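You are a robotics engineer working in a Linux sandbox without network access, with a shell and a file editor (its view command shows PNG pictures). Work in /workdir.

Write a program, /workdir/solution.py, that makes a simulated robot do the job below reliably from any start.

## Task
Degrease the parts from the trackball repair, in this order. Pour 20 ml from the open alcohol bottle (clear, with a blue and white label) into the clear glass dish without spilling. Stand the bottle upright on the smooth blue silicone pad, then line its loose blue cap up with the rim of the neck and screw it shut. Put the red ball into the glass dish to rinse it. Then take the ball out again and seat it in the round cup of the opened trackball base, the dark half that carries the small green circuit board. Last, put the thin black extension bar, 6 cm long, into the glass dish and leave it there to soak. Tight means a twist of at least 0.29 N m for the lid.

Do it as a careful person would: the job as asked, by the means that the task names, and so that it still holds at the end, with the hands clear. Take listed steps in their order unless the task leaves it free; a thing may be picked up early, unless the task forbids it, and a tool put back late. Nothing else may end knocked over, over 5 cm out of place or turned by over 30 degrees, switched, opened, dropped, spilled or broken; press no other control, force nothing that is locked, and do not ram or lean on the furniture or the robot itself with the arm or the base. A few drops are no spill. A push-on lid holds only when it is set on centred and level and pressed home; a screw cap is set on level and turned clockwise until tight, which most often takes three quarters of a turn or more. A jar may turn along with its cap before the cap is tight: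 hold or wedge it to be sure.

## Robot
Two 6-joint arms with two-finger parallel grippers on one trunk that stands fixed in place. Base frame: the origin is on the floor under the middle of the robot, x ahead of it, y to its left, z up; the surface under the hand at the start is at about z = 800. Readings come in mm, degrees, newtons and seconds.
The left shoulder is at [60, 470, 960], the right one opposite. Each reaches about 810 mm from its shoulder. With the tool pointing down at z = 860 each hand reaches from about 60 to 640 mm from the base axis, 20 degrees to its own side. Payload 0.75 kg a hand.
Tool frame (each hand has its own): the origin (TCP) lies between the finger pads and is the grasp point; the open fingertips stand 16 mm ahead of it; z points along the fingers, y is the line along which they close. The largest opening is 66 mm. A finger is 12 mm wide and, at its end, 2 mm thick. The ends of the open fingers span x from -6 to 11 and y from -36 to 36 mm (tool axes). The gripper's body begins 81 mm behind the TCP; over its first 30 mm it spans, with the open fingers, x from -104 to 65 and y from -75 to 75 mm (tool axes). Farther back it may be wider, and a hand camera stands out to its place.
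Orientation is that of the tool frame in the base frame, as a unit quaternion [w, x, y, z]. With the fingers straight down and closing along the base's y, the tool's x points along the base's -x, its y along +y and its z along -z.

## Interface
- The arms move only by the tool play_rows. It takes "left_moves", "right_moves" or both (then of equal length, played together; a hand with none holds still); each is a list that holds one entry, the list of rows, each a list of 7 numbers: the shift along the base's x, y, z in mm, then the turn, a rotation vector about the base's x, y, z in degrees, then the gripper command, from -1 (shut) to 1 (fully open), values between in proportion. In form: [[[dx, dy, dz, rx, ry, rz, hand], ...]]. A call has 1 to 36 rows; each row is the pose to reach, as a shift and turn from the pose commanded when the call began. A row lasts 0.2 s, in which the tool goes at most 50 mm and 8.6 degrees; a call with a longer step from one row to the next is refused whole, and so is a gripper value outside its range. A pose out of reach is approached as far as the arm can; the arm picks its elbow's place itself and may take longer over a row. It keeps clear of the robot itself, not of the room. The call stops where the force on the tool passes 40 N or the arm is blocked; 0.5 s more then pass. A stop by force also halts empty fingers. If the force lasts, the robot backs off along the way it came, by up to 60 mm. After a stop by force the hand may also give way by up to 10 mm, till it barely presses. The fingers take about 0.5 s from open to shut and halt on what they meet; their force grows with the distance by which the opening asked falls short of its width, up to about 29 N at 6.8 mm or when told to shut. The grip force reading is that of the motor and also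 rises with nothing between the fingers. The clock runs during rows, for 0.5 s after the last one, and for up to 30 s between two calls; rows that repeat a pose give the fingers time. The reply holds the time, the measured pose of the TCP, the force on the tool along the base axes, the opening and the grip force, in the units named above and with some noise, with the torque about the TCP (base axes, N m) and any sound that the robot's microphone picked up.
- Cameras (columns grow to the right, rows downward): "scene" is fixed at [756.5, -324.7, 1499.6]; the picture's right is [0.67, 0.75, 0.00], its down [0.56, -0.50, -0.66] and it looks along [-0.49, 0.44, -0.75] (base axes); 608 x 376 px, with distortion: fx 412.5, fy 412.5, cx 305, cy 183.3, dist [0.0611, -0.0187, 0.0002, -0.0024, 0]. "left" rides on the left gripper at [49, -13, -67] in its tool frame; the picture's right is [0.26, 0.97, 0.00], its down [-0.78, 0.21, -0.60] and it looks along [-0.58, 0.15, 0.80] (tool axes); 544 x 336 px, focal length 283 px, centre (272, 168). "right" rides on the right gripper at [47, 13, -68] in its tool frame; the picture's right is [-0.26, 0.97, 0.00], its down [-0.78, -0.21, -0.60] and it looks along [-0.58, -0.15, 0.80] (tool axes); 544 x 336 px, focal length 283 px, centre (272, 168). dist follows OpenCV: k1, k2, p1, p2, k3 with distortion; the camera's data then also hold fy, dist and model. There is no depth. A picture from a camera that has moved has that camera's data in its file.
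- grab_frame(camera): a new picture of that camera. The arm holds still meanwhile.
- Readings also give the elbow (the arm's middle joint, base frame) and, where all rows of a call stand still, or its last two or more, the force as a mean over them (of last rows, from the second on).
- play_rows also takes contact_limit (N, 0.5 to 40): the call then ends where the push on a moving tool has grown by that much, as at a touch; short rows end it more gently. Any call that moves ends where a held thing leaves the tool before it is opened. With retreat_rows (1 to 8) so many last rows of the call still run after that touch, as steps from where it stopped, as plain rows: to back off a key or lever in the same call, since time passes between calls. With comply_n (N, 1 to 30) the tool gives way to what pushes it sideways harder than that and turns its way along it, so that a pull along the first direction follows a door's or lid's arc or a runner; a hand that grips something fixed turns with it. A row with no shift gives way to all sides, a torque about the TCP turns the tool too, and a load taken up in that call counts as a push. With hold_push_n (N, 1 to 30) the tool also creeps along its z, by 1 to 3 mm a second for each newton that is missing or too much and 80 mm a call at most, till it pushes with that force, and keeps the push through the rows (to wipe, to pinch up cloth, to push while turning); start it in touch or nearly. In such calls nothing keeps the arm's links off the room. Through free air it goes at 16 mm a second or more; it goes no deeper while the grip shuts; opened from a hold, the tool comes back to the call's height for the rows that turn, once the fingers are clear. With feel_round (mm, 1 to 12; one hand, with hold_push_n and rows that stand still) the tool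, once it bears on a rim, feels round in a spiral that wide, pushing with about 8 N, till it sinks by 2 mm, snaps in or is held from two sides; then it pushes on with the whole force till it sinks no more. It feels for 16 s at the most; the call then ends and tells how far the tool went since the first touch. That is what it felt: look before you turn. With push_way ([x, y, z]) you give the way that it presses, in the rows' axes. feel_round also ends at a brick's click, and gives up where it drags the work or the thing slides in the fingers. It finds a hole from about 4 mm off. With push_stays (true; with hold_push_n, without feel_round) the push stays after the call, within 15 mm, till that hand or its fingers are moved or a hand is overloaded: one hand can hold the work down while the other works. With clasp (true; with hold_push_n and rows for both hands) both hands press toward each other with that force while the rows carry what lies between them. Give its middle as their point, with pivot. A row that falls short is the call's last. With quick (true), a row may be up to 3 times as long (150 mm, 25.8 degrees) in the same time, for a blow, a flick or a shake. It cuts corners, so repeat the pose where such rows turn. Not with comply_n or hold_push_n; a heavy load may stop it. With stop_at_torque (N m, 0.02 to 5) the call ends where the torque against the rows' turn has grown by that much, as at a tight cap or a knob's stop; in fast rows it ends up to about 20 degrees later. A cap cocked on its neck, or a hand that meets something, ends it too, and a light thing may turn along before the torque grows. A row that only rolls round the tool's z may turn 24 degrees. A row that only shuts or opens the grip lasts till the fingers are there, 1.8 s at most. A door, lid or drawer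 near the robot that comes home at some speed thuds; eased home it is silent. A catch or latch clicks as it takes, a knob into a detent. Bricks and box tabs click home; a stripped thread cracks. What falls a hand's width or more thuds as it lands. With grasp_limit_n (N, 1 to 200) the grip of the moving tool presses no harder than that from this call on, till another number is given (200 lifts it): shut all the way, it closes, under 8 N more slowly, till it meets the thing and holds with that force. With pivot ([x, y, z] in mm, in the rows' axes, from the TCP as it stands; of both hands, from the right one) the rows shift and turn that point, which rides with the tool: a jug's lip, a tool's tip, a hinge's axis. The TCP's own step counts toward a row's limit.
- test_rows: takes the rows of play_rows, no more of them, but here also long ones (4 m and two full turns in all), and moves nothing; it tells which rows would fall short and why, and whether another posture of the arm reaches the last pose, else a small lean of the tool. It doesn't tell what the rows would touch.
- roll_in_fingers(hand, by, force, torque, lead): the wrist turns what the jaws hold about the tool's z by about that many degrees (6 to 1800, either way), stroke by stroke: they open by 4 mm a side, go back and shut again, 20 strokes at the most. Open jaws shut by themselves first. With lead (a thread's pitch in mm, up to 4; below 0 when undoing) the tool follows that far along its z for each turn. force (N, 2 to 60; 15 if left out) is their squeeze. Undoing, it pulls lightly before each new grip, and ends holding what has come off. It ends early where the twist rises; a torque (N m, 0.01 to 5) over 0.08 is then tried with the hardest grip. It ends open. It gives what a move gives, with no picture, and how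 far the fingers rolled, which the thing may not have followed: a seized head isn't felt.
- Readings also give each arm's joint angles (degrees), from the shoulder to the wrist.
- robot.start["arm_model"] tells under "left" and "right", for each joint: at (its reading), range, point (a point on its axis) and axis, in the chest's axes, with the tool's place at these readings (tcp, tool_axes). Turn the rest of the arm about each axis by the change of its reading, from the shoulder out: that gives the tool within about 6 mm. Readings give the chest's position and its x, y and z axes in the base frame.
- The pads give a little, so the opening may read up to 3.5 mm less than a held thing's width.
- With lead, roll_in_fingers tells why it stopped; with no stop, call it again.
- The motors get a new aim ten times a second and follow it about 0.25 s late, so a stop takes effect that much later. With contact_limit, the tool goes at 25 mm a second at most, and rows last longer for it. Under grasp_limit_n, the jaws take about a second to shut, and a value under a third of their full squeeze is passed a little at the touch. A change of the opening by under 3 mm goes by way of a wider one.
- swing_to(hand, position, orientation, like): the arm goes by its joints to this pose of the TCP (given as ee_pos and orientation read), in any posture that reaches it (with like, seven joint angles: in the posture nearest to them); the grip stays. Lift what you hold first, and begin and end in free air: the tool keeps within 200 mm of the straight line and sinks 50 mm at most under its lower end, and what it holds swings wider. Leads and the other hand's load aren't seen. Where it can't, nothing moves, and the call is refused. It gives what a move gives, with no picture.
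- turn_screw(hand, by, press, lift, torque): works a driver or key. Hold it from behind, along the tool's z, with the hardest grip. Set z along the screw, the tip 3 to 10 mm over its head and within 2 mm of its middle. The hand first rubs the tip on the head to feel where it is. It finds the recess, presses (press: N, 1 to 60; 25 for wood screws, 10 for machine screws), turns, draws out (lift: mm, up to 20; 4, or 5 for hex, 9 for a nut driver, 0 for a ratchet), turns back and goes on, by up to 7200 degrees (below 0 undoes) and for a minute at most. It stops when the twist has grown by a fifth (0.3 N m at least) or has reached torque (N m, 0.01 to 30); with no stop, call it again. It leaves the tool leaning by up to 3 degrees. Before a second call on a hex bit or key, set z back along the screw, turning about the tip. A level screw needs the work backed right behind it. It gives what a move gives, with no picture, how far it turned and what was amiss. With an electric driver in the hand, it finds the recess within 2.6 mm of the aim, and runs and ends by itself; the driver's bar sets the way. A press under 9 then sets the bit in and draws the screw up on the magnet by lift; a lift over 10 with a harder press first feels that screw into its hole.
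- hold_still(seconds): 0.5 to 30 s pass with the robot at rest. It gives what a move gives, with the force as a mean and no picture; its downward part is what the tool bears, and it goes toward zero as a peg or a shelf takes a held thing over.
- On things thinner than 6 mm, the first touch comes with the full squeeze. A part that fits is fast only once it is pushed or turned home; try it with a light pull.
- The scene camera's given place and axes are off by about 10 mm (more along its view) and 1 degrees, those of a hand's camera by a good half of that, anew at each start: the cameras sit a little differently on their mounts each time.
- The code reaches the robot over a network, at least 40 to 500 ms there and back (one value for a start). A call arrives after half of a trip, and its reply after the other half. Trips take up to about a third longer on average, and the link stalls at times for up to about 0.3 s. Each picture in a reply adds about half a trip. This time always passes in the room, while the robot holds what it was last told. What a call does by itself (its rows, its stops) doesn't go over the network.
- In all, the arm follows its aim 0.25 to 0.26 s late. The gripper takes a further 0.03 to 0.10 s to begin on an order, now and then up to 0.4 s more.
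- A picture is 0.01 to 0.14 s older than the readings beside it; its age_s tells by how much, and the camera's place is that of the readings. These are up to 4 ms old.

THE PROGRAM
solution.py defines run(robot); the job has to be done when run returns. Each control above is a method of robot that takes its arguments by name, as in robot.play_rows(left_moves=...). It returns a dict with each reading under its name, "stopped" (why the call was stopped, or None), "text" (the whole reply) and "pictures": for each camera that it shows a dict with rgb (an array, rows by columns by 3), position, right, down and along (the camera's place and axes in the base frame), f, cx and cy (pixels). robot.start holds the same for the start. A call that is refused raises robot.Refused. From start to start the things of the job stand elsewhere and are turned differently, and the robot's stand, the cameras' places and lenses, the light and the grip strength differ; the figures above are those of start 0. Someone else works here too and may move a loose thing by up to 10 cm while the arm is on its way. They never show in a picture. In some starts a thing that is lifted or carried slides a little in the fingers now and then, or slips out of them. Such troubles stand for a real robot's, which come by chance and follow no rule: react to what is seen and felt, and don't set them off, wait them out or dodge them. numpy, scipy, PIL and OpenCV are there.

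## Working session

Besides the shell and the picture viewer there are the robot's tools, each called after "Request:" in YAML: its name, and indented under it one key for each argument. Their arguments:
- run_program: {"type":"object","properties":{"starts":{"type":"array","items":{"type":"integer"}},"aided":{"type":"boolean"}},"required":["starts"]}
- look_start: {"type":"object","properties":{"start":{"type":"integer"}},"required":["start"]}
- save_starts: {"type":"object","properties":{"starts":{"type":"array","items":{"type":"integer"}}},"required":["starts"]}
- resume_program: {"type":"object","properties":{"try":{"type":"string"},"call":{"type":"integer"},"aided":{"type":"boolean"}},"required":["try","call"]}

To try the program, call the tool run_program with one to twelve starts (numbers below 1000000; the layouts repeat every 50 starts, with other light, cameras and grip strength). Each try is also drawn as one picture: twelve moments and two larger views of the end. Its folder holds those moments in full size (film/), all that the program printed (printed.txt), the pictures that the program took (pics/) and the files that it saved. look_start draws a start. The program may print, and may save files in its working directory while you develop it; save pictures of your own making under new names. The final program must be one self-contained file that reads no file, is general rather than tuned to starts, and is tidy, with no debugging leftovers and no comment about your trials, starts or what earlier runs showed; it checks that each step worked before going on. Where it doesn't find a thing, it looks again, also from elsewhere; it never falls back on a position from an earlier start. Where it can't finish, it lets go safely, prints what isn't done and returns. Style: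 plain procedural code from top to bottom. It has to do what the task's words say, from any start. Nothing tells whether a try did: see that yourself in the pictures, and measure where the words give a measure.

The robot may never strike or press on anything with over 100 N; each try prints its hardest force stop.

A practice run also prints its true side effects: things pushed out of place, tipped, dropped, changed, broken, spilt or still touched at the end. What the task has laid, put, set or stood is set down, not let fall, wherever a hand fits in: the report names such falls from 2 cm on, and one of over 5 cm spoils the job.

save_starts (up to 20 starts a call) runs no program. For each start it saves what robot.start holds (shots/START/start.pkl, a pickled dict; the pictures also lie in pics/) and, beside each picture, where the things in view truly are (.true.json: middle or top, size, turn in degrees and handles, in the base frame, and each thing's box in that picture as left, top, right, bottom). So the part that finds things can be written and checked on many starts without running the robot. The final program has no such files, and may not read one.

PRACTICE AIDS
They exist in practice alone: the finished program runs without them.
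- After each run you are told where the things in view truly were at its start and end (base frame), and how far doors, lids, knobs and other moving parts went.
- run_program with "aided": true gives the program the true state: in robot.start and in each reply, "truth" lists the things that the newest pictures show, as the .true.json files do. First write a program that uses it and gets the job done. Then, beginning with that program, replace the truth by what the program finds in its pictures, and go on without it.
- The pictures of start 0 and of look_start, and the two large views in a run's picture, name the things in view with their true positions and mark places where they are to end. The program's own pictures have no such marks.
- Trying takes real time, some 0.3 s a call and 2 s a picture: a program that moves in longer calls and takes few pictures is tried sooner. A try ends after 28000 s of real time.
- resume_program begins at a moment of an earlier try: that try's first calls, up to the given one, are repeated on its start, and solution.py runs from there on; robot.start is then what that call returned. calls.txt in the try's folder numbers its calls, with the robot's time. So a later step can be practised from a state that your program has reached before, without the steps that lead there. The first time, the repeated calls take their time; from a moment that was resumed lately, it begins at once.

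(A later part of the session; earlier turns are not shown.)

```bash
cd /workdir && ls && wc -l src/*.py && cat src/p1_motion.py src/p2_camera.py
```

```text
__pycache__
dev
pics
runs
shots
solution.py
src
start0
view
  299 src/p1_motion.py
  206 src/p2_camera.py
  191 src/p3_things.py
  259 src/p4_hands.py
  219 src/p5_pour.py
  144 src/p6_cap.py
  173 src/p7_parts.py
 1491 total
"""Degrease the trackball parts: pour, cap the bottle, rinse and seat the ball, soak the bar.

Lengths are in mm and angles in degrees. A pose is a pair (position, axes), the axes being the
columns of a rotation matrix in the base frame.
"""
import cv2
import numpy as np
from scipy.ndimage import gaussian_filter1d
from scipy.optimize import least_squares
from scipy.spatial import ConvexHull
from scipy.spatial.transform import Rotation

# ---------------------------------------------------------------- the arms

SIDES = ("left", "right")
OTHER = {"left": "right", "right": "left"}
SHOULDER = {"left": np.array([60.0, 470, 960]), "right": np.array([60.0, -470, 960])}
JOINT_SIGN = {"left": np.array([-1.0, 1, 1, -1, 1, -1]), "right": np.ones(6)}
JOINT_RANGE = np.array([[-170, -95, 25, -160, 18, -168], [170, 67, 168, 160, 120, 168]])
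UPPER_ARM, FOREARM, HAND = np.array([59.55, 0, 300]), 300.0, 199.7
# How far a joint's aim must lead to move it down (first row) or up (second row) its range.
FRICTION_LAG = np.array([[-0.2, -2.1, -0.7, -0.4, -0.5, -0.3], [0.2, 0.2, 0.5, 0.4, 0.3, 0.3]])
LAG_RANGE = np.array([0.3, 1.6, 0.8, 0.6, 0.6, 0.4])
OPENING = 66.0
TRAVEL_HEIGHT = 975.0
UP = np.array([0.0, 0, 1])

state = {}


class Trouble(Exception):
    """A step did not work."""


def turn(vector):
    return Rotation.from_rotvec(np.asarray(vector, float), degrees=True).as_matrix()


def turn_between(a, b):
    return Rotation.from_matrix(b @ a.T).as_rotvec(degrees=True)


def about_y(angle):
    c, s = np.cos(np.radians(angle)), np.sin(np.radians(angle))
    return np.array([[c, 0, s], [0, 1, 0], [-s, 0, c]])


def about_z(angle):
    c, s = np.cos(np.radians(angle)), np.sin(np.radians(angle))
    return np.array([[c, -s, 0], [s, c, 0], [0, 0, 1]])


def length(v):
    return np.linalg.norm(v, axis=-1)


def unit(v):
    return v / np.linalg.norm(v, axis=-1, keepdims=True)


def at_height(point, z):
    return np.array([point[0], point[1], z], float)


def heading_of(direction):
    return np.degrees(np.arctan2(direction[1], direction[0]))


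def bearing(side, point):
    return heading_of(point - SHOULDER[side])


def facing(yaw, lean=0.0, roll=0.0):
    """Tool axes: fingers leaning from straight down toward the heading yaw, camera beneath."""
    return about_z(yaw) @ about_y(180 - lean) @ about_z(roll)


def linkage(side, q):
    """The tool's pose at joint angles q, and its shift and turn for one degree of each joint."""
    waist = about_z(q[0])
    forearm = waist @ about_y(q[1] + q[2]) @ about_z(q[3])
    axes = forearm @ about_y(q[4]) @ about_z(q[5])
    elbow = SHOULDER[side] + waist @ about_y(q[1]) @ UPPER_ARM
    wrist = elbow + FOREARM * forearm[:, 2]
    place = wrist + HAND * axes[:, 2]
    hinges = np.array([UP, waist[:, 1], waist[:, 1], forearm[:, 2], forearm[:, 1], axes[:, 2]])
    levers = place - np.array([SHOULDER[side], SHOULDER[side], elbow, wrist, wrist, wrist])
    return place, axes, np.hstack([np.radians(np.cross(hinges, levers)), hinges]).T


def joints_for(side, place, axes):
    """Joint angles for a pose, always with the wrist bent the same way; None if out of reach."""
    wrist = place - HAND * axes[:, 2] - SHOULDER[side]
    span, upper = length(wrist), length(UPPER_ARM)
    if not 130 < span < upper + FOREARM - 7:
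        return None
    slope = np.arctan2(length(wrist[:2]), wrist[2])
    shoulder = slope - np.arccos((upper**2 + span**2 - FOREARM**2) / (2 * upper * span))
    shoulder -= np.arctan2(UPPER_ARM[0], UPPER_ARM[2])
    forearm = slope + np.arccos((FOREARM**2 + span**2 - upper**2) / (2 * FOREARM * span))
    waist = np.arctan2(wrist[1], wrist[0])
    w = (about_z(np.degrees(waist)) @ about_y(np.degrees(forearm))).T @ axes
    return np.degrees([waist, shoulder, forearm - shoulder, np.arctan2(w[1, 2], w[0, 2]),
                       np.arccos(np.clip(w[2, 2], -1, 1)), np.arctan2(w[2, 1], -w[2, 0])])


def joints_near(side, place, axes, q):
    """Joint angles for a pose that lies close to the posture q."""
    weight = np.array([1, 1, 1, 3.5, 3.5, 3.5])
    for _ in range(5):
        p, r, slopes = linkage(side, q)
        slopes = slopes * weight[:, None]
        miss = np.r_[place - p, turn_between(r, axes)] * weight
        q = q + np.linalg.solve(slopes.T @ slopes + 0.01 * np.eye(6), slopes.T @ miss)
    return q


def joint_room(side, place, axes):
    """Degrees to spare at the tightest joint; below zero, the pose is out of reach."""
    q = joints_for(side, place - state["fit"][side][6:9], axes)
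    return -90.0 if q is None else (np.minimum(q - JOINT_RANGE[0], JOINT_RANGE[1] - q) * [1, 2, 1, 2, 2, 3]).min()


def read_pose(side):
    w, x, y, z = state["reading"][side + "_orientation"]
    return np.array(state["reading"][side + "_ee_pos"], float), Rotation.from_quat([x, y, z, w]).as_matrix()


def read_joints(side):
    q = np.delete(np.array(state["reading"][side + "_joint angles"], float), 2) * JOINT_SIGN[side]
    return joints_near(side, *read_pose(side), q)


def tool_pose(side):
    """Where the tool really is: the readings corrected by the arm's calibration."""
    fit = state["fit"][side]
    place, axes, _ = linkage(side, read_joints(side) + fit[:6])
    return place + fit[6:9], axes


def gap(side):
    return state["reading"][side + "_finger_gap"]


def order(name, **arguments):
    reply = getattr(state["robot"], name)(**arguments)
    if "time_s" in reply:
        state["reading"] = reply
    return reply


def fell_short(reply):
    return any("out of reach" in key for key in reply)


def play(side, aims, **options):
    """Send the motors through a list of aims (poses as they are read). False if cut short."""
    for first in range(0, len(aims), 36):
        place, axes = state["aim"][side]
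        grip = 2 * state["opening"][side] / OPENING - 1
        rows = [[*map(float, p - place), *map(float, turn_between(axes, r)), float(grip)]
                for p, r in aims[first:first + 36]]
        reply = order("play_rows", **{side + "_moves": [rows]}, **options)
        if reply["stopped"] or fell_short(reply):
            state["aim"].update({hand: read_pose(hand) for hand in (SIDES if reply["stopped"] else [side])})
            return False
        state["aim"][side] = aims[first:first + 36][-1]
    return True


def learn_friction(side, start, way, run_up):
    """Update the friction lags from joints that were moved one way, freely, until they stopped."""
    q = read_joints(side)
    lag = joints_near(side, *state["aim"][side], q) - q
    for joint in np.flatnonzero(run_up > 0.3):
        row = int(way[joint] > 0)
        change = lag[joint] - state["lag"][side][row, joint]
        if way[joint] * change > 0 or way[joint] * (q - start)[joint] > 0.2 or run_up[joint] > 3:
            state["lag"][side][row, joint] += 0.6 * change
    state["lag"][side] = np.clip(state["lag"][side], FRICTION_LAG - LAG_RANGE, FRICTION_LAG + LAG_RANGE)


def follow(side, path, speed=35.0, spin=7.0, rest=1, free=True, **options):
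    """Move through postures (joint angles as read), leading each joint by its friction lag."""
    q = start = read_joints(side)
    last = state["aim"][side]
    low, high = state["lag"][side]
    lag = np.clip(joints_near(side, *last, q) - q, low, high)
    way, run_up, aims = np.zeros(6), np.zeros(6), []
    for posture in path:
        step = posture - q
        run_up = np.where(np.sign(step) == way, run_up, 0) + abs(step)
        way, q = np.sign(step), posture
        lag += (np.where(step > 0, high, low) - lag) * np.minimum(abs(step) / 0.15, 1)
        aim = linkage(side, q + lag)[:2]
        shift, twist = aim[0] - last[0], turn_between(last[1], aim[1])
        parts = int(max(length(shift) / min(48, speed + 20), length(twist) / min(8.4, spin + 3))) + 1
        aims += [(last[0] + shift * k / parts, turn(twist * k / parts) @ last[1]) for k in range(1, parts + 1)]
        last = aim
    done = play(side, aims + [last] * rest, **options)
    if done and free:
        learn_friction(side, start, way, run_up)
    return done


def postures_along(side, q, poses, speed=35.0, spin=7.0):
    """Postures (as read) that lead the real tool from posture q along straight lines through poses."""
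    fit = state["fit"][side]
    q = q + fit[:6]
    place, axes, _ = linkage(side, q)
    path = []
    for goal, goal_axes in poses:
        shift, twist = goal - fit[6:9] - place, turn_between(axes, goal_axes)
        parts = int(max(length(shift) / speed, length(twist) / spin)) + 1
        for k in range(1, parts + 1):
            q = joints_near(side, place + shift * k / parts, turn(twist * k / parts) @ axes, q)
            path.append(q - fit[:6])
        place, axes = place + shift, goal_axes
    return path


def glide(side, poses, speed=35.0, spin=7.0, **options):
    """Move the real tool along straight lines through poses; speed and spin are per row."""
    return follow(side, postures_along(side, read_joints(side), poses, speed, spin), speed, spin, **options)


def move(side, poses, speed=20.0, spin=5.0, **options):
    if not glide(side, poses, speed, spin, **options):
        raise Trouble("the %s arm was stopped" % side)


def settle(side, place, axes, within=2.5, tries=2):
    """Nudge the tool until it really is at a pose close by."""
    for _ in range(tries):
        p, r = tool_pose(side)
        if length(place - p) < within and length(turn_between(r, axes)) < 0.5 * within:
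            break
        move(side, [(place, axes)], speed=15)


def aloft(side, place, axes, height):
    """The place at a height over a pose, drawn in toward the shoulder as far as need be."""
    place = at_height(place, max(place[2], height))
    inward = unit(at_height(SHOULDER[side] - place, 0))
    for pull in range(0, 300, 5):
        q = joints_for(side, place + pull * inward - state["fit"][side][6:9], axes)
        if q is not None and q[2] > JOINT_RANGE[0, 2] + 10:
            return place + pull * inward
    raise Trouble("a place is out of the %s arm's reach" % side)


def route(side, place, axes, height=TRAVEL_HEIGHT, speed=35.0):
    """Postures that go up to a height, across by the joints, and down to a pose."""
    fit = state["fit"][side]
    here, here_axes = tool_pose(side)
    above, over = aloft(side, here, here_axes, height), aloft(side, place, axes, height)
    path = postures_along(side, read_joints(side), [(above, here_axes)], speed)
    path += path[-1:] * 3  # the arm trails its aim, and would cut the corner
    start, end = path[-1] + fit[:6], joints_for(side, over - fit[6:9], axes)
    parts = int(max(length(over - above), 5 * abs(end - start).max()) / speed) + 1
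    for share in np.linspace(0, 1, parts + 1)[1:]:
        q = start + share * (end - start)
        p, r, _ = linkage(side, q)
        level = above[2] + share * (over[2] - above[2]) - fit[8]
        path.append(joints_near(side, at_height(p, np.clip(p[2], level - 5, level + 15)), r, q) - fit[:6])
    return path + postures_along(side, path[-1], [(place, axes)], min(speed, 25))


def travel(side, place, axes, height=TRAVEL_HEIGHT, speed=35.0):
    if not follow(side, route(side, place, axes, height, speed), speed):
        raise Trouble("the %s arm was stopped on its way" % side)


def restate_aim(side):
    """Name the arm's aim outright, since rows only tell how it changes."""
    place, axes = state["aim"][side]
    order("swing_to", hand=side, position=place.tolist(), like=list(state["reading"][side + "_joint angles"]),
          orientation=np.roll(Rotation.from_matrix(axes).as_quat(), 1).tolist())


def park(side):
    place = np.array([250, 0.8 * SHOULDER[side][1], 1060])
    if length(tool_pose(side)[0] - place) > 25:
        travel(side, place, facing(-0.05 * SHOULDER[side][1]))
        restate_aim(side)


def set_opening(side, opening, rows=2, **options):
    state["opening"][side] = float(np.clip(opening, 0, OPENING))
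    play(side, [state["aim"][side]] * rows, **options)


def begin(robot):
    state.clear()
    state.update(robot=robot, reading=robot.start, opening={side: OPENING for side in SIDES},
                 fit={camera: np.zeros(15) for camera in SIDES + ("scene",)}, mount={},
                 lag={side: FRICTION_LAG.copy() for side in SIDES}, things={}, held={})
    state["aim"] = {side: read_pose(side) for side in SIDES}



# ---------------------------------------------------------------- the cameras

TABLE = 800.0
MAT = TABLE + 3
BENCH = (np.array([190.0, -420]), np.array([760.0, 420]))
# A calibration holds 6 joint offsets, a shift of the arm's foot, and the camera's shift and turn.
FIT_SPREAD = np.array([0.8, 0.4, 0.5, 2.5, 2, 2] + [2.5] * 3 + [6.0] * 3 + [0.4] * 3)
SCENE_SPREAD = np.array([1.0] * 9 + [12.0] * 3 + [1.0] * 3)


def box(xs, ys, zs):
    return np.array([[x, y, z] for x in xs for y in ys for z in zs], float)


def camera_pose(view, fit):
    place, axes = view["given"]
    if view["camera"] == "scene":
        return place + fit[9:12], turn(fit[12:]) @ axes
    mount, mount_axes = state["mount"][view["camera"]]
    place, axes, _ = linkage(view["camera"], view["joints"][view["camera"]] + fit[:6])
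    return place + fit[6:9] + axes @ (mount + fit[9:12]), axes @ turn(fit[12:]) @ mount_axes


def project(view, points):
    """The pixels at which points appear; those behind the camera land far outside the picture."""
    local = (points - view["place"]) @ view["axes"]
    depth = np.maximum(local[..., 2], 1e-3)
    x, y = local[..., 0] / depth, local[..., 1] / depth
    if view["distortion"] is not None:
        k1, k2, p1, p2, k3 = view["distortion"]
        r2 = np.minimum(x * x + y * y, 1.5)
        gain = 1 + r2 * (k1 + r2 * (k2 + r2 * k3))
        x, y = x * gain + 2 * p1 * x * y + p2 * (r2 + 2 * x * x), y * gain + 2 * p2 * x * y + p1 * (r2 + 2 * y * y)
    return np.clip(np.stack([x, y], -1) * view["focal"] + view["centre"], -2e4, 2e4)


def sample(image, pixels):
    flat = pixels.reshape(len(pixels), -1, 2).astype(np.float32)
    return cv2.remap(image, flat, None, cv2.INTER_LINEAR).reshape(pixels.shape[:-1] + image.shape[2:])


def hand_parts(opening):
    """Convex point clouds in tool axes that cover the two fingers, the body with the camera, and its rear block."""
    tip, root = box((-7, 7), (0, 4), [17]), box((-33, 33), (0, 38), [-62])
    finger = np.linspace(tip, root, 12).reshape(-1, 3) + [0, opening / 2, 0]
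    return [finger, finger * [1, -1, 1], box((-35, 65), (-60, 60), (-62, -210)), box((-112, 0), (-25, 25), (-85, -140))]


def robot_parts(view, sides):
    """Point clouds whose hulls cover the fingers, hands and arms that a view may show."""
    parts = []
    for side in sides:
        fit = state["fit"][side]
        q = view["joints"][side] + fit[:6]
        place, axes, _ = linkage(side, q)
        shapes = hand_parts(view["gaps"][side])
        if side == view["camera"]:
            shapes = shapes[:2]
        else:
            elbow = SHOULDER[side] + about_z(q[0]) @ about_y(q[1]) @ UPPER_ARM
            for end in (SHOULDER[side], place - HAND * axes[:, 2]):
                parts.append((np.linspace(elbow, end, 6)[:, None] + box(*[(-32, 32)] * 3)).reshape(-1, 3))
        parts += [place + fit[6:9] + shape @ axes.T for shape in shapes]
    return parts


def mask_view(view, parts, margin=5):
    """Note which pixels of a view some convex parts leave free."""
    free = np.ones(view["rgb"].shape[:2], np.float32)
    for part in parts:
        ahead = part[(part - view["place"]) @ view["axes"][:, 2] > 5]
        if len(ahead) > 2:
            cv2.fillConvexPoly(free, cv2.convexHull(project(view, ahead).astype(np.int32)), 0)
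    view["free"] = cv2.erode(free, np.ones((margin, margin)), borderValue=0)
    return view


def place_view(view, margin=5):
    """Give a view its calibrated pose, and mask the robot in it."""
    view["place"], view["axes"] = camera_pose(view, state["fit"][view["camera"]])
    return mask_view(view, robot_parts(view, SIDES), margin)


def make_view(camera, picture):
    place = np.array(picture["position"], float)
    axes = Rotation.from_matrix(np.array([picture["right"], picture["down"], picture["along"]], float).T).as_matrix()
    joints = {side: read_joints(side) for side in SIDES}
    if camera in SIDES:
        tool, tool_axes = read_pose(camera)
        mount, mount_axes = state["mount"].setdefault(camera, (tool_axes.T @ (place - tool), tool_axes.T @ axes))
        tool_axes = axes @ mount_axes.T
        joints[camera] = joints_near(camera, place - tool_axes @ mount, tool_axes, joints[camera])
    return place_view({
        "camera": camera, "rgb": np.array(picture["rgb"], np.float32), "given": (place, axes), "joints": joints,
        "gaps": {side: gap(side) for side in SIDES}, "distortion": picture.get("dist"),
        "focal": np.array([picture["f"], picture.get("fy", picture["f"])]),
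        "centre": np.array([picture["cx"], picture["cy"]]) - 0.5})


def look(camera):
    return make_view(camera, order("grab_frame", camera=camera)["pictures"][camera])


def plane(area, z, step):
    """A grid of points over a level area (low corner, high corner); rows run along x."""
    x, y = np.meshgrid(np.arange(area[0][0], area[1][0], step), np.arange(area[0][1], area[1][1], step), indexing="ij")
    return np.stack([x, y, np.full(x.shape, z)], -1)


def blur(image, sigma):
    return cv2.GaussianBlur(image.astype(np.float32), (0, 0), sigma)


def bench_grain(view, points, step):
    """The grain of the bench as seen from above, and masks of the bare table and of the green mat."""
    pixels = project(view, points)
    rgb = sample(blur(view["rgb"], 0.5 * step), pixels)
    soft = blur(rgb, 1.5)
    shown = (sample(view["free"], pixels) > 0.99) & (unit(view["place"] - points)[..., 2] > 0.4)
    grey = np.ptp(soft, axis=2) < 0.25 * (soft.max(2) + 15)
    green = (soft.argmax(2) == 1) & ~grey
    masks = [cv2.erode(np.float32(shown & kind), np.ones((5, 5))) for kind in (grey, green)]
    flat, shade = sum(masks), np.log(rgb.mean(2) + 10)

    def smooth(image, sigma):
        return blur(image * flat, sigma) / (blur(flat, sigma) + 1e-4)

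    grain = smooth(shade, 1.1) - smooth(shade, 7)
    return np.tanh(flat * grain / np.sqrt(smooth(grain**2, 8) + 5e-4) / 2), masks


def peak(scores):
    """The highest score, and its row and column to a fraction of a cell; None if it is no clear peak."""
    i, j = np.unravel_index(scores.argmax(), scores.shape)
    c = scores[i - 1:i + 2, j - 1:j + 2]
    if c.shape != (3, 3):
        return None
    mixed = (c[2, 2] + c[0, 0] - c[2, 0] - c[0, 2]) / 4
    curve = np.array([[c[2, 1] + c[0, 1] - 2 * c[1, 1], mixed], [mixed, c[1, 2] + c[1, 0] - 2 * c[1, 1]]])
    if np.linalg.eigvalsh(curve)[1] > -0.012:
        return None
    return c[1, 1], np.array([i, j]) - np.linalg.solve(curve, [(c[2, 1] - c[0, 1]) / 2, (c[1, 2] - c[1, 0]) / 2])


def match_grain(views, step, reach, half=13):
    """Spots of the bench that two views share: rows of (view, view, height, ray in one, ray in the other).

    The mat's grid repeats every 10 mm, so it counts only in a search narrower than that.
    """
    points = plane((BENCH[0] - reach * step, BENCH[1]), TABLE + 1, step)
    wide = half + reach
    lattice = np.zeros(points.shape[:2], bool)
    lattice[wide:-wide:half + 3, wide:-wide:half + 3] = True
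    grains, heights = [], []
    for view in views:
        grain, masks = bench_grain(view, points, step)
        table, mat = (lattice & (cv2.blur(mask, (2 * half + 1, 2 * half + 1)) > 0.93) for mask in masks)
        grains.append(grain)
        heights.append(np.float32(table * TABLE + mat * MAT * (reach * step <= 5)))
    matches = []
    for a in range(len(views)):
        for b in range(a):
            shared = np.argwhere((heights[a] > 0) & (heights[a] == heights[b]))
            for i, j in shared[::len(shared) // 60 + 1]:
                best = peak(cv2.matchTemplate(grains[b][i - wide:i + wide + 1, j - wide:j + wide + 1],
                                              grains[a][i - half:i + half + 1, j - half:j + half + 1],
                                              cv2.TM_CCOEFF_NORMED))
                if best and best[0] > 0.65:
                    twin = points[i, j] + np.r_[(best[1] - reach) * step, 0]
                    matches.append(np.r_[a, b, heights[a][i, j], (points[i, j] - views[a]["place"]) @ views[a]["axes"],
                                         (twin - views[b]["place"]) @ views[b]["axes"]])
    return np.array(matches).reshape(-1, 9)


def calibrate(views):
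    """Fit the arms' and cameras' errors so that all views agree on the table's grain.

    Returns, for each hand, how many of its views are borne out by others.
    """
    cameras = SIDES + ("scene",)
    spread = np.array([FIT_SPREAD, FIT_SPREAD, SCENE_SPREAD])

    def misses(scaled):
        fits = dict(zip(cameras, scaled.reshape(3, -1) * spread))
        places, axes = map(np.array, zip(*(camera_pose(view, fits[view["camera"]]) for view in views)))
        spots = []
        for k in (0, 1):
            rays = np.einsum("nij,nj->ni", axes[pairs[:, k]], matches[:, 3 + 3 * k:6 + 3 * k])
            origins = places[pairs[:, k]]
            spots.append(origins[:, :2] + rays[:, :2] * (matches[:, 2:3] - origins[:, 2:]) / rays[:, 2:])
        return spots[0] - spots[1]

    scaled = (np.array([state["fit"][camera] for camera in cameras]) / spread).ravel()
    for step, reach, margin, tolerances in ((2.0, 36, 41, (30, 10, 4, 2)), (1.5, 10, 15, (4, 2, 1)), (1.0, 5, 9, (1, 0.7))):
        matches = match_grain([place_view(view, margin if view["camera"] in SIDES else 9) for view in views], step, reach)
        pairs = matches[:, :2].astype(int)
        for tolerance in tolerances:
            weight = 0.5 / np.hypot(tolerance, length(misses(scaled)))[:, None]
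            scaled = least_squares(lambda x: np.r_[(misses(x) * weight).ravel(), x], scaled, max_nfev=5).x
        state["fit"] = dict(zip(cameras, scaled.reshape(3, -1) * spread))
    agreed = np.bincount(pairs[length(misses(scaled)) < 1.5].ravel(), minlength=len(views))
    for view in views:
        place_view(view)
    return {side: sum(n > 20 for n, view in zip(agreed, views) if view["camera"] == side) for side in SIDES}
```

```bash
cd /workdir && cat src/p3_things.py src/p4_hands.py
```

```text
# ---------------------------------------------------------------- the things

# A colour is the least of some mixes of log red, green and blue, and counts between two bounds.
BLUE, RED = ([[0, -1, 1], [-1, 1, 0]], 0.04, 1), ([[1, -1.5, 0.5]], 0.12, 0.5)
NOT_GREEN, LIGHT, DARK = ([[1, -1, 0]], -0.36, -0.12), ([[0.3] * 3], 0, 9), ([[-0.3] * 3], -9, 0)
BLACK = ([[8, -8, 0], [0, -0.5, 0]], -2.8, -1.6)
BOTTLE_HEIGHT, BOTTLE_RADIUS, NECK_RADIUS = 108.0, 22.2, 11.1
BAND = (56.3, 65.7)
DISH_HEIGHT, DISH_RADIUS = 21.3, 41.5
CAP_HEIGHT, CAP_RADIUS = 16.0, 14.0
BALL_RADIUS, BAR_RADIUS = 17.0, 3.7
CUP_FLOOR = 4.0


def circle(radius, z, angles=np.arange(0, 360, 10.0)):
    angles = np.radians(angles)
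    return np.stack([radius * np.cos(angles), radius * np.sin(angles), np.full(len(angles), z)], -1)


def spaced(corners, count, spans=None):
    """Evenly spaced points along a chain of corners."""
    run = np.r_[0, np.cumsum(length(np.diff(corners, axis=0)) if spans is None else spans)]
    stops = (np.arange(count) + 0.5) / count * run[-1]
    return np.stack([np.interp(stops, run, part) for part in np.transpose(corners)], -1)


def outline(points, eye, count=48):
    """The outline of a convex solid as seen from eye, running anticlockwise."""
    ahead = unit(points.mean(0) - eye)
    right = unit(np.cross(ahead, [0.01, 0.02, 1]))
    seen = (points - eye) @ np.array([right, np.cross(right, ahead), ahead]).T
    hull = cv2.convexHull((1000 * seen[:, :2] / seen[:, 2:]).astype(np.float32), returnPoints=False)[:, 0]
    loop = points[np.r_[hull, hull[0]]]
    return spaced(loop, count, length(np.cross(np.diff(loop, axis=0), ahead)))


def flanks(curve, inset, outset):
    """Points inside and outside a level curve that runs anticlockwise."""
    inward = np.cross(UP, unit(np.gradient(curve, axis=0)))
    return curve + inset * inward, curve - outset * inward


# Each thing's origin is under its middle; that of the trackball base is under its cup.
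BALL = np.vstack([circle(BALL_RADIUS * np.sin(a), BALL_RADIUS * (1 - np.cos(a))) for a in np.linspace(0, np.pi, 19)])
CAP = np.vstack([circle(CAP_RADIUS, 0), circle(CAP_RADIUS, CAP_HEIGHT)])
COLLAR = np.vstack([circle(14, 91), circle(14, 92.6)])
HEEL = np.vstack([circle(18.5, 0), circle(20.8, 1.5), circle(21.7, 4), circle(21.7, 14)])
PAD = box((-60, 60), (-75, 75), (0, 3))
BAR = np.vstack([circle(r, k * z) for r, z in ((BAR_RADIUS, 24), (2.8, 30)) for k in (-1, 1)]) @ about_y(90) + BAR_RADIUS * UP
BASE = spaced(np.c_[[38, 30, 21, 18, 10.5, -8.5, -18.5, -23.5, -24, -22, -17.5, -5, -1.5, 0, -2, -2, 0, 5, 10, 23, 33, 46, 60],
                    [44, 49, 51.5, 50, 36, 21.5, 11, 0.5, -6.5, -13, -20.5, -30.5, -35.5, -44, -55, -68, -74, -79, -82,
                     -83, -80, -70, -54], np.full(23, 5)], 60)
SOLIDS = {"bottle": np.vstack([circle(BOTTLE_RADIUS if z < 80 else CAP_RADIUS, z) for z in range(0, 116, 19)]),
          "dish": circle(DISH_RADIUS, DISH_HEIGHT), "pad": PAD, "cap": CAP, "ball": BALL, "base": BASE + 5 * UP, "bar": BAR}
MIDDLE = {"bottle": 58.0, "dish": 10.0, "pad": 3.0, "cap": CAP_HEIGHT / 2, "ball": BALL_RADIUS, "base": 5.0,
          "bar": BAR_RADIUS, "neck": 100.0}
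FOOT = {"bottle": TABLE + 1.5, "dish": TABLE, "pad": TABLE, "cap": TABLE, "ball": TABLE + 5, "base": MAT, "bar": MAT}
# Pairs of points with more of a colour at the first than at the second, and the turns to try.
PATTERNS = {
    "bottle": ([(BLUE, circle(22, 61), circle(22, 46)), (BLUE, circle(22, 61), circle(22, 73)),
                (BLUE, circle(13, 92), circle(19, 92))], [0]),
    "dish": ([(LIGHT, circle(DISH_RADIUS, DISH_HEIGHT), circle(r, DISH_HEIGHT)) for r in (36.5, 46.5)], [0]),
    "pad": ([(BLUE, *flanks(outline(PAD, 1000 * UP), 6, 6))], range(0, 180, 6)),
    "cap": ([(BLUE, circle(9, 14), circle(24, 10))], [0]),
    "ball": ([(RED, circle(11, 20), circle(28, 20))], [0]),
    "base": ([(NOT_GREEN, *flanks(BASE, 4, 4)), (LIGHT, circle(42, 11, np.arange(-10, 70, 5)), circle(14, 14)[:32:2])],
             range(0, 360, 6)),
    "bar": ([(BLACK, *flanks(outline(BAR, 1000 * UP, 36), 3, 5)), (BLACK, *flanks(outline(BAR, 1000 * UP, 20), 3, 12)),
             (BLACK, box((-26, -21, 21, 26), [0], [4]), box((-36, -40, 40, 36), [0], [4]))], range(0, 180, 4))}


def tube_sides(eye, radius, heights):
    flank = np.degrees(np.arccos(min(radius / length(eye[:2]), 0.9)))
    return [(foot + heights[:, None] * UP, None) for foot in circle(radius, 0, heading_of(eye) + np.array([-flank, flank]))]


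def edges_of(name, eye):
    """The curves that a thing shows to an eye, each with the colour on its left (None: any edge)."""
    if name == "bottle":
        arc = heading_of(eye) + np.linspace(-62, 62, 14)
        heel = outline(HEEL, eye, 70)
        heel = np.roll(heel, -heel[:, 2].argmax(), 0)
        return [(outline(COLLAR, eye, 30), BLUE), (circle(NECK_RADIUS, BOTTLE_HEIGHT)[::2], None),
                (heel[heel[:, 2] < 13.5], None),
                (circle(BOTTLE_RADIUS, BAND[0], arc), BLUE), (circle(BOTTLE_RADIUS, BAND[1], arc[::-1]), BLUE),
                *tube_sides(eye, BOTTLE_RADIUS, np.linspace(17, 65, 22)),
                *tube_sides(eye, NECK_RADIUS, np.linspace(96, 107, 8))]
    if name == "neck":
        return [(outline(COLLAR, eye, 60), BLUE), (circle(NECK_RADIUS - 0.4, BOTTLE_HEIGHT), None)]
    if name == "dish":
        return [(circle(DISH_RADIUS + 1.6, DISH_HEIGHT), LIGHT), (circle(DISH_RADIUS - 1.6, DISH_HEIGHT), DARK)]
    if name == "base":
        inner, outer = flanks(BASE, 0.5, 0.5)
        return [(BASE[((outer - inner) * unit(eye - BASE)).sum(1) > -0.35], NOT_GREEN)]
    return [(outline(SOLIDS[name], eye, 64), {"pad": BLUE, "cap": BLUE, "ball": RED, "bar": BLACK}[name])]


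def tint(rgb, colour):
    mixes, low, high = colour
    return np.float32(np.clip((np.log(rgb + 10) @ np.transpose(mixes)).min(-1), low, high))


def contrasts(view, pairs, yaws, area, foot, step):
    """For each turn and each place in an area, how well pairs of points match and what share of them shows."""
    colour, *ends = pairs
    rim = 110 // step
    grain = 0.4 * step * view["focal"][0] / (view["place"][2] - TABLE + 60)
    image = tint(blur(view["rgb"], grain), colour)
    layers, totals = [], []
    for points in ends:
        pixels = project(view, plane((area[0] - rim * step, area[1] + rim * step), foot + points[:, 2].mean(), step))
        layers.append(np.where(sample(view["free"], pixels) > 0.99, sample(image, pixels), np.nan))
    for yaw in yaws:
        inner, outer = (np.array([layer[i:i - 2 * rim, j:j - 2 * rim]
                                  for i, j, _ in np.int32(points @ about_z(-yaw) / step + rim + 0.5)])
                        for layer, points in zip(layers, ends))
        steps = np.tanh((inner - outer) / 0.1)
        totals.append([np.nansum(steps, 0), np.isfinite(steps).sum(0)])
    return np.float32(totals).swapaxes(0, 1) / len(ends[0])


def search(views, name, area, step=2):
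    """The three poses in an area at which the views best match a thing's pattern, with their scores."""
    pattern, yaws = PATTERNS[name]
    matched, shown = sum(contrasts(view, pairs, yaws, area, FOOT[name], step)
                         for view in views for pairs in pattern) / len(pattern)
    scores = matched / np.maximum(shown, np.sqrt(len(views)))
    best = []
    for _ in range(3):
        k, i, j = np.unravel_index(scores.argmax(), scores.shape)
        best.append((scores[k, i, j], (at_height(area[0] + [i * step, j * step], FOOT[name]), about_z(yaws[k]))))
        scores[:, max(i - 12, 0):i + 13, max(j - 12, 0):j + 13] = -1
    return best


def find_edge(view, points, colour, reach):
    """Search across a curve for a step with more of a colour on its left (None: any step).

    Returns the pixel normals, where the step lies along them, how clear it is (0 to 1), and what shows.
    """
    pixels = project(view, points)
    normals = unit(np.gradient(pixels, axis=0) + 1e-9)[:, ::-1] * [-1, 1]
    reach = np.clip(reach * view["focal"][0] / length(points.mean(0) - view["place"]), 1.5, 40)
    steps = np.arange(-reach - 3, reach + 3.1, 0.5)
    lines = pixels[:, None] + steps[:, None] * normals[:, None]
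    rgb = sample(view["rgb"], lines)
    change = 3.5 * length(gaussian_filter1d(rgb, 1.8, axis=1, order=1))
    if colour is not None:
        change *= np.clip(-70 * gaussian_filter1d(tint(rgb, colour), 3, axis=1, order=1), 0, 1)
    free = sample(view["free"], lines) > 0.99
    best = np.argmax(np.where(free & (abs(steps) <= reach), change * (1 - 0.5 * (steps / reach)**2), -1)[:, 1:-1], 1) + 1
    rows = np.arange(len(points))
    before, top, after = (change[rows, best + k] for k in (-1, 0, 1))
    offsets = steps[best] + np.clip(0.25 * (after - before) / np.maximum(2 * top - before - after, 1e-6), -0.3, 0.3)
    clear = np.clip((top / (rgb.mean((1, 2)) + 30) - 0.04) / 0.08, 0, 1) * (top >= np.maximum(before, after))
    return normals, (pixels * normals).sum(1) + offsets, clear * free[rows, best], free[:, len(steps) // 2]


def fit_pose(view, name, pose, spread, frame=np.eye(3), reaches=(6, 3, 1.5, 1.5)):
    """Move a thing's pose, within a spread of shift and turn in a frame, until its edges lie on those seen.

    Returns the pose, the share of the visible coloured edges that were found, and the share that was visible.
    The glossy ball looks smaller against a bright ground, so the size of its outline is left free.
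    """
    def moved(x):
        axes = turn(frame @ (x[3:6] * spread[3:])) @ pose[1]
        return pose[0] + frame @ (x[:3] * spread[:3]) + MIDDLE[name] * (pose[1] - axes)[:, 2], axes

    def placing(x):
        place, axes = moved(x)
        growth = 0.1 * x[6] * (name == "ball")
        return lambda points: place + (points + growth * (points - MIDDLE[name] * UP)) @ axes.T

    def misses(x):
        placed = placing(x)
        return np.concatenate([(project(view, placed(points)) * normals).sum(1) - target
                               for points, _, normals, target, _, _ in found])

    x = np.zeros(7)
    for reach in reaches:
        place, axes = moved(x)
        found = [(points, colour, *find_edge(view, placing(x)(points), colour, reach))
                 for points, colour in edges_of(name, (view["place"] - place) @ axes)]
        clear, shown = (np.concatenate([curve[k] for curve in found]) for k in (4, 5))
        for tolerance in (reach, reach / 2):
            weight = clear / np.hypot(tolerance, misses(x))
            x = least_squares(lambda y: np.r_[misses(y) * weight, y], x, max_nfev=4).x
    telling = shown & np.concatenate([np.full(len(curve[0]), curve[1] is not None) for curve in found])
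    return moved(x), clear[telling & (abs(misses(x)) < 2.5)].sum() / max(telling.sum(), 1), shown.mean()


# ---------------------------------------------------------------- looking and grasping

# Poses (place, yaw, lean, roll) of the right hand, mirrored for the left, that turn every joint over the table.
SURVEY = [((260, -250, 1080), 30, -10, 0), ((280, -130, 985), 15, 25, 0), ((390, -60, 985), -60, 0, 0),
          ((430, -60, 985), 50, 10, 0), ((450, -20, 985), 50, 35, -130), ((430, -170, 1000), 160, 0, 0),
          ((300, -130, 1040), 90, -10, 0), ((340, -220, 980), 95, 35, 0), ((470, -150, 980), 40, 45, 140)]
LEAST_SCORE = {"bottle": 0.15, "dish": 0.6, "pad": 0.6, "cap": 0.7, "ball": 0.6, "base": 0.8, "bar": 0.9}
LEAST_SUPPORT = 0.35
GRIP_WIDTH = {"bottle": 2 * BOTTLE_RADIUS, "cap": 2 * CAP_RADIUS, "ball": 2 * BALL_RADIUS, "bar": 2 * BAR_RADIUS}
GRIP_OPENING = {"bottle": OPENING, "cap": 46, "ball": 43, "bar": 24}
COMFORT = 24.0
CARRY_HEIGHT = TABLE + 62


def place_of(name):
    return state["things"][name][0]


def grip_point(name, pose=None):
    place, axes = pose or state["things"][name]
    return place + MIDDLE[name] * axes[:, 2]


def apart(a, b):
    return length((a - b)[:2])


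def obstacles(but):
    """Points on the known things that stand up from the bench."""
    return np.vstack([place + SOLIDS[name] @ axes.T for name, (place, axes) in state["things"].items()
                      if name not in ("pad", "bar", *but)])


def best_plan(plans, opening=OPENING, but=()):
    """Of plans (side, poses, ...) the first that is comfortably reached and clear of obstacles, else the best."""
    parts = hand_parts(opening)
    faces = [ConvexHull(part).equations for part in parts]
    points = obstacles(but)

    def room(side, place, axes):
        local = (points - place) @ axes
        clear = min((local @ face[:, :3].T + face[:, 3]).max(1).min() for face in faces)
        above = place[2] + (np.vstack(parts[2:]) @ axes[2]).min() - MAT
        return min(joint_room(side, place, axes), 2 * clear, 4 * above)

    best, most = None, 0
    for plan in plans:
        least = COMFORT
        for pose in plan[1]:
            least = min(least, room(plan[0], *pose))
            if least <= most:
                break
        if least > most:
            best, most = plan, least
        if most == COMFORT:
            break
    return best, most


def choose(plans, opening=OPENING, but=()):
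    plan, _ = best_plan(plans, opening, but)
    if plan is None:
        raise Trouble("no hand can get there")
    return plan


def aiming(side, target, axes, distance):
    """The tool pose with these axes that puts a target in the middle of the hand's picture."""
    mount, mount_axes = state["mount"][side]
    return target - axes @ (mount + distance * mount_axes[:, 2]), axes


def vantages(name, place, sides):
    """Plans that look down on a place from travelling height: at a slant for the bottle, else steeply."""
    target = at_height(place, TABLE + MIDDLE[name])
    for side in sides:
        steep = [(0, lean, k * 145 * np.sign(SHOULDER[side][1])) for lean in (30, 45, 60, 72) for k in (-1, 1)]
        slanted = [(swing, lean, 0) for lean in (5, 20) for swing in (0, 50, -50)]
        for swing, lean, roll in slanted if name == "bottle" else steep + slanted:
            axes = facing(bearing(side, target) + swing, lean, roll)
            near, far = (aiming(side, target, axes, distance)[0][2] for distance in (0, 1))
            yield side, [aiming(side, target, axes, (TRAVEL_HEIGHT - near) / (far - near))]


def spot(name, view, near):
    """Look for a thing round a place in one view, and note its pose if it is there."""
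    candidates = search([view], name, (near[:2] - 140, near[:2] + 140))
    for score, pose in sorted(candidates, key=lambda found: apart(found[1][0], near) / 2000 - found[0]):
        if score > LEAST_SCORE[name]:
            pose, support, shown = fit_pose(view, name, pose, [8, 8, 1, 0, 0, 8])
            if support > LEAST_SUPPORT and shown > 0.75:
                state["things"][name] = pose
                return True
    return False


def guesses(name):
    """Where to look for a thing: where it was last seen, where the scene camera suggests, then all over."""
    if name in state["things"]:
        yield place_of(name)
    for side in SIDES:
        park(side)
    yield from (pose[0] for _, pose in search([look("scene")], name, BENCH, 4 if name in ("pad", "base") else 2))
    yield from (np.array([x, y, TABLE]) for x in (330.0, 560) for y in (-280, -90, 90, 280))


def locate(name, side="right"):
    """Find a thing with a hand's camera, by choice that of the given side."""
    for guess in guesses(name):
        plans = list(vantages(name, guess, (side, OTHER[side])))
        for _ in range(2):
            plan, _ = best_plan(plans)
            if plan:
                hand, (pose,) = plan
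                park(OTHER[hand])
                travel(hand, *pose)
                set_opening(hand, OPENING)
                if spot(name, look(hand), guess):
                    return place_of(name)
                plans = [other for other in plans if length(other[1][0][0] - pose[0]) > 90]
    raise Trouble("the %s is nowhere to be seen" % name)


def survey():
    """Calibrate the arms and cameras on the table's grain, and note roughly where the things are."""
    views = [make_view(camera, picture) for camera, picture in state["robot"].start["pictures"].items()]
    for side in SIDES:
        restate_aim(side)
    for side, mirror in (("left", -1), ("right", 1)):
        park(OTHER[side])
        for place, yaw, lean, roll in SURVEY:
            travel(side, np.array(place, float) * [1, mirror, 1], facing(mirror * yaw, lean, mirror * roll))
            views.append(look(side))
    park("right")
    views.append(look("scene"))
    if min(calibrate(views).values()) < 7:
        raise Trouble("the cameras' pictures do not agree")
    overviews = [view for view in views if view["place"][2] > TABLE + 280]
    for name in PATTERNS:
        state["things"][name] = search(overviews, name, BENCH, 4 if name in ("pad", "base") else 2)[0][1]


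def confirm(view, name):
    """Refine a thing's pose from close by, and return how far that moved its grip point."""
    before = grip_point(name)
    loads = [held_pose(side)[0] + SOLIDS[held["name"]] @ held_pose(side)[1].T for side, held in state["held"].items()]
    mask_view(view, robot_parts(view, SIDES) + loads)
    pose, support, shown = fit_pose(view, name, state["things"][name], [3, 3, 3 if name == "ball" else 0.5, 0, 0, 3])
    if support < (0.27 if name == "bottle" else LEAST_SUPPORT) or shown < 0.3:
        raise Trouble("the %s is no longer where it was" % name)
    state["things"][name] = pose
    return grip_point(name) - before


def grips(side, name):
    return 0.75 * GRIP_WIDTH[name] - 1.5 < gap(side) < GRIP_WIDTH[name] + 2.5


def approach(place, axes):
    """The pose from which the fingers advance on a grasp."""
    return place - 50 * axes[:, 2] + 14 * UP, axes


def grasp(side, name, place, axes):
    """Close the fingers on a thing, having made sure on the way in that it is still there."""
    if OTHER[side] not in state["held"]:
        park(OTHER[side])
    set_opening(side, GRIP_OPENING[name])
    travel(side, *approach(place, axes))
    place = place + confirm(look(side), name)
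    move(side, [(place - 24 * axes[:, 2] + 4 * UP if name == "bottle" else place - 12 * axes[:, 2] + 14 * UP, axes)], 10)
    place = place + confirm(look(side), name)
    move(side, [(place, axes)], 6, free=name != "bar")
    if name == "bar":
        set_opening(side, GRIP_WIDTH[name] + 5)
        move(side, [(place, axes)], free=False)
    else:
        settle(side, place, axes, 3)
    set_opening(side, 0)
    if not grips(side, name):
        raise Trouble("the fingers missed the %s" % name)
    thing, thing_axes = state["things"][name]
    place, axes = tool_pose(side)
    centred = thing - axes[:, 1] * ((grip_point(name) - place) @ axes[:, 1])
    state["held"][side] = {"name": name, "from": (grip_point(name), axes)}
    note_hold(side, (centred, thing_axes))


def held_pose(side):
    place, axes = tool_pose(side)
    offset, relative = state["held"][side]["pose"]
    return place + axes @ offset, axes @ relative


def note_hold(side, pose):
    place, axes = tool_pose(side)
    state["held"][side]["pose"] = (pose[0] - place) @ axes, axes.T @ pose[1]


def check_hold(side):
    """Make sure that a thing is still in the fingers, and see how it sits there now."""
    name = state["held"][side]["name"]
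    if not grips(side, name):
        raise Trouble("the %s slipped out of the fingers" % name)
    view, (place, thing_axes), axes = look(side), held_pose(side), tool_pose(side)[1]
    fits = []
    for slide in [np.zeros(3), *circle(10, 0)[::6] @ axes.T[[0, 2, 1]]]:
        fits.append(fit_pose(view, name, (place + slide, thing_axes), [5, 1.5, 5, 0.7, 8, 0.7], axes, (7, 4, 2, 1.5)))
        if fits[-1][1] > 0.4:
            break
    pose, support, _ = max(fits, key=lambda fit: fit[1])
    if support < 0.25:
        raise Trouble("the %s does not sit in the fingers as it should" % name)
    note_hold(side, pose)


def holding_at(side, point, axes):
    """The tool pose with these axes that brings the held thing's grip point to a point."""
    held = state["held"][side]
    return point - axes @ grip_point(held["name"], held["pose"]), axes


def carry(side, point, axes):
    """Take the held thing to a point, low over the bench if nothing is in the way."""
    pose = holding_at(side, point, axes)
    fit = state["fit"][side]
    low = [(p + fit[6:9], r) for p, r, _ in (linkage(side, q + fit[:6]) for q in route(side, *pose, CARRY_HEIGHT, 20))]
    _, room = best_plan([(side, [(p, r) for p, r in low if p[2] > CARRY_HEIGHT - 10])], gap(side), [state["held"][side]["name"]])
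    travel(side, *pose, CARRY_HEIGHT if room > 5 else TRAVEL_HEIGHT, 20)


def set_down(side, point, axes):
    """Lower the held thing from just above a point until it rests there."""
    check_hold(side)
    move(side, [holding_at(side, point + 10 * UP, axes)], 8)
    settle(side, *holding_at(side, point + 7 * UP, axes))
    move(side, [holding_at(side, point - UP, axes)], 4, free=False)


def release(side):
    """Open the fingers on a thing that has been set down."""
    name = state["held"][side]["name"]
    pose = held_pose(side)
    state["things"][name] = grip_point(name, pose) - MIDDLE[name] * UP, about_z(heading_of(pose[1][:, 0]))
    del state["held"][side]
    set_opening(side, GRIP_OPENING[name] if name != "bar" else 2 * GRIP_WIDTH[name])


def lift(side, height):
    place, axes = tool_pose(side)
    move(side, [(place + height * UP, axes)], 8)


def draw_back(side):
    pose = approach(*tool_pose(side))
    lift(side, 16)
    move(side, [pose], 12)
```

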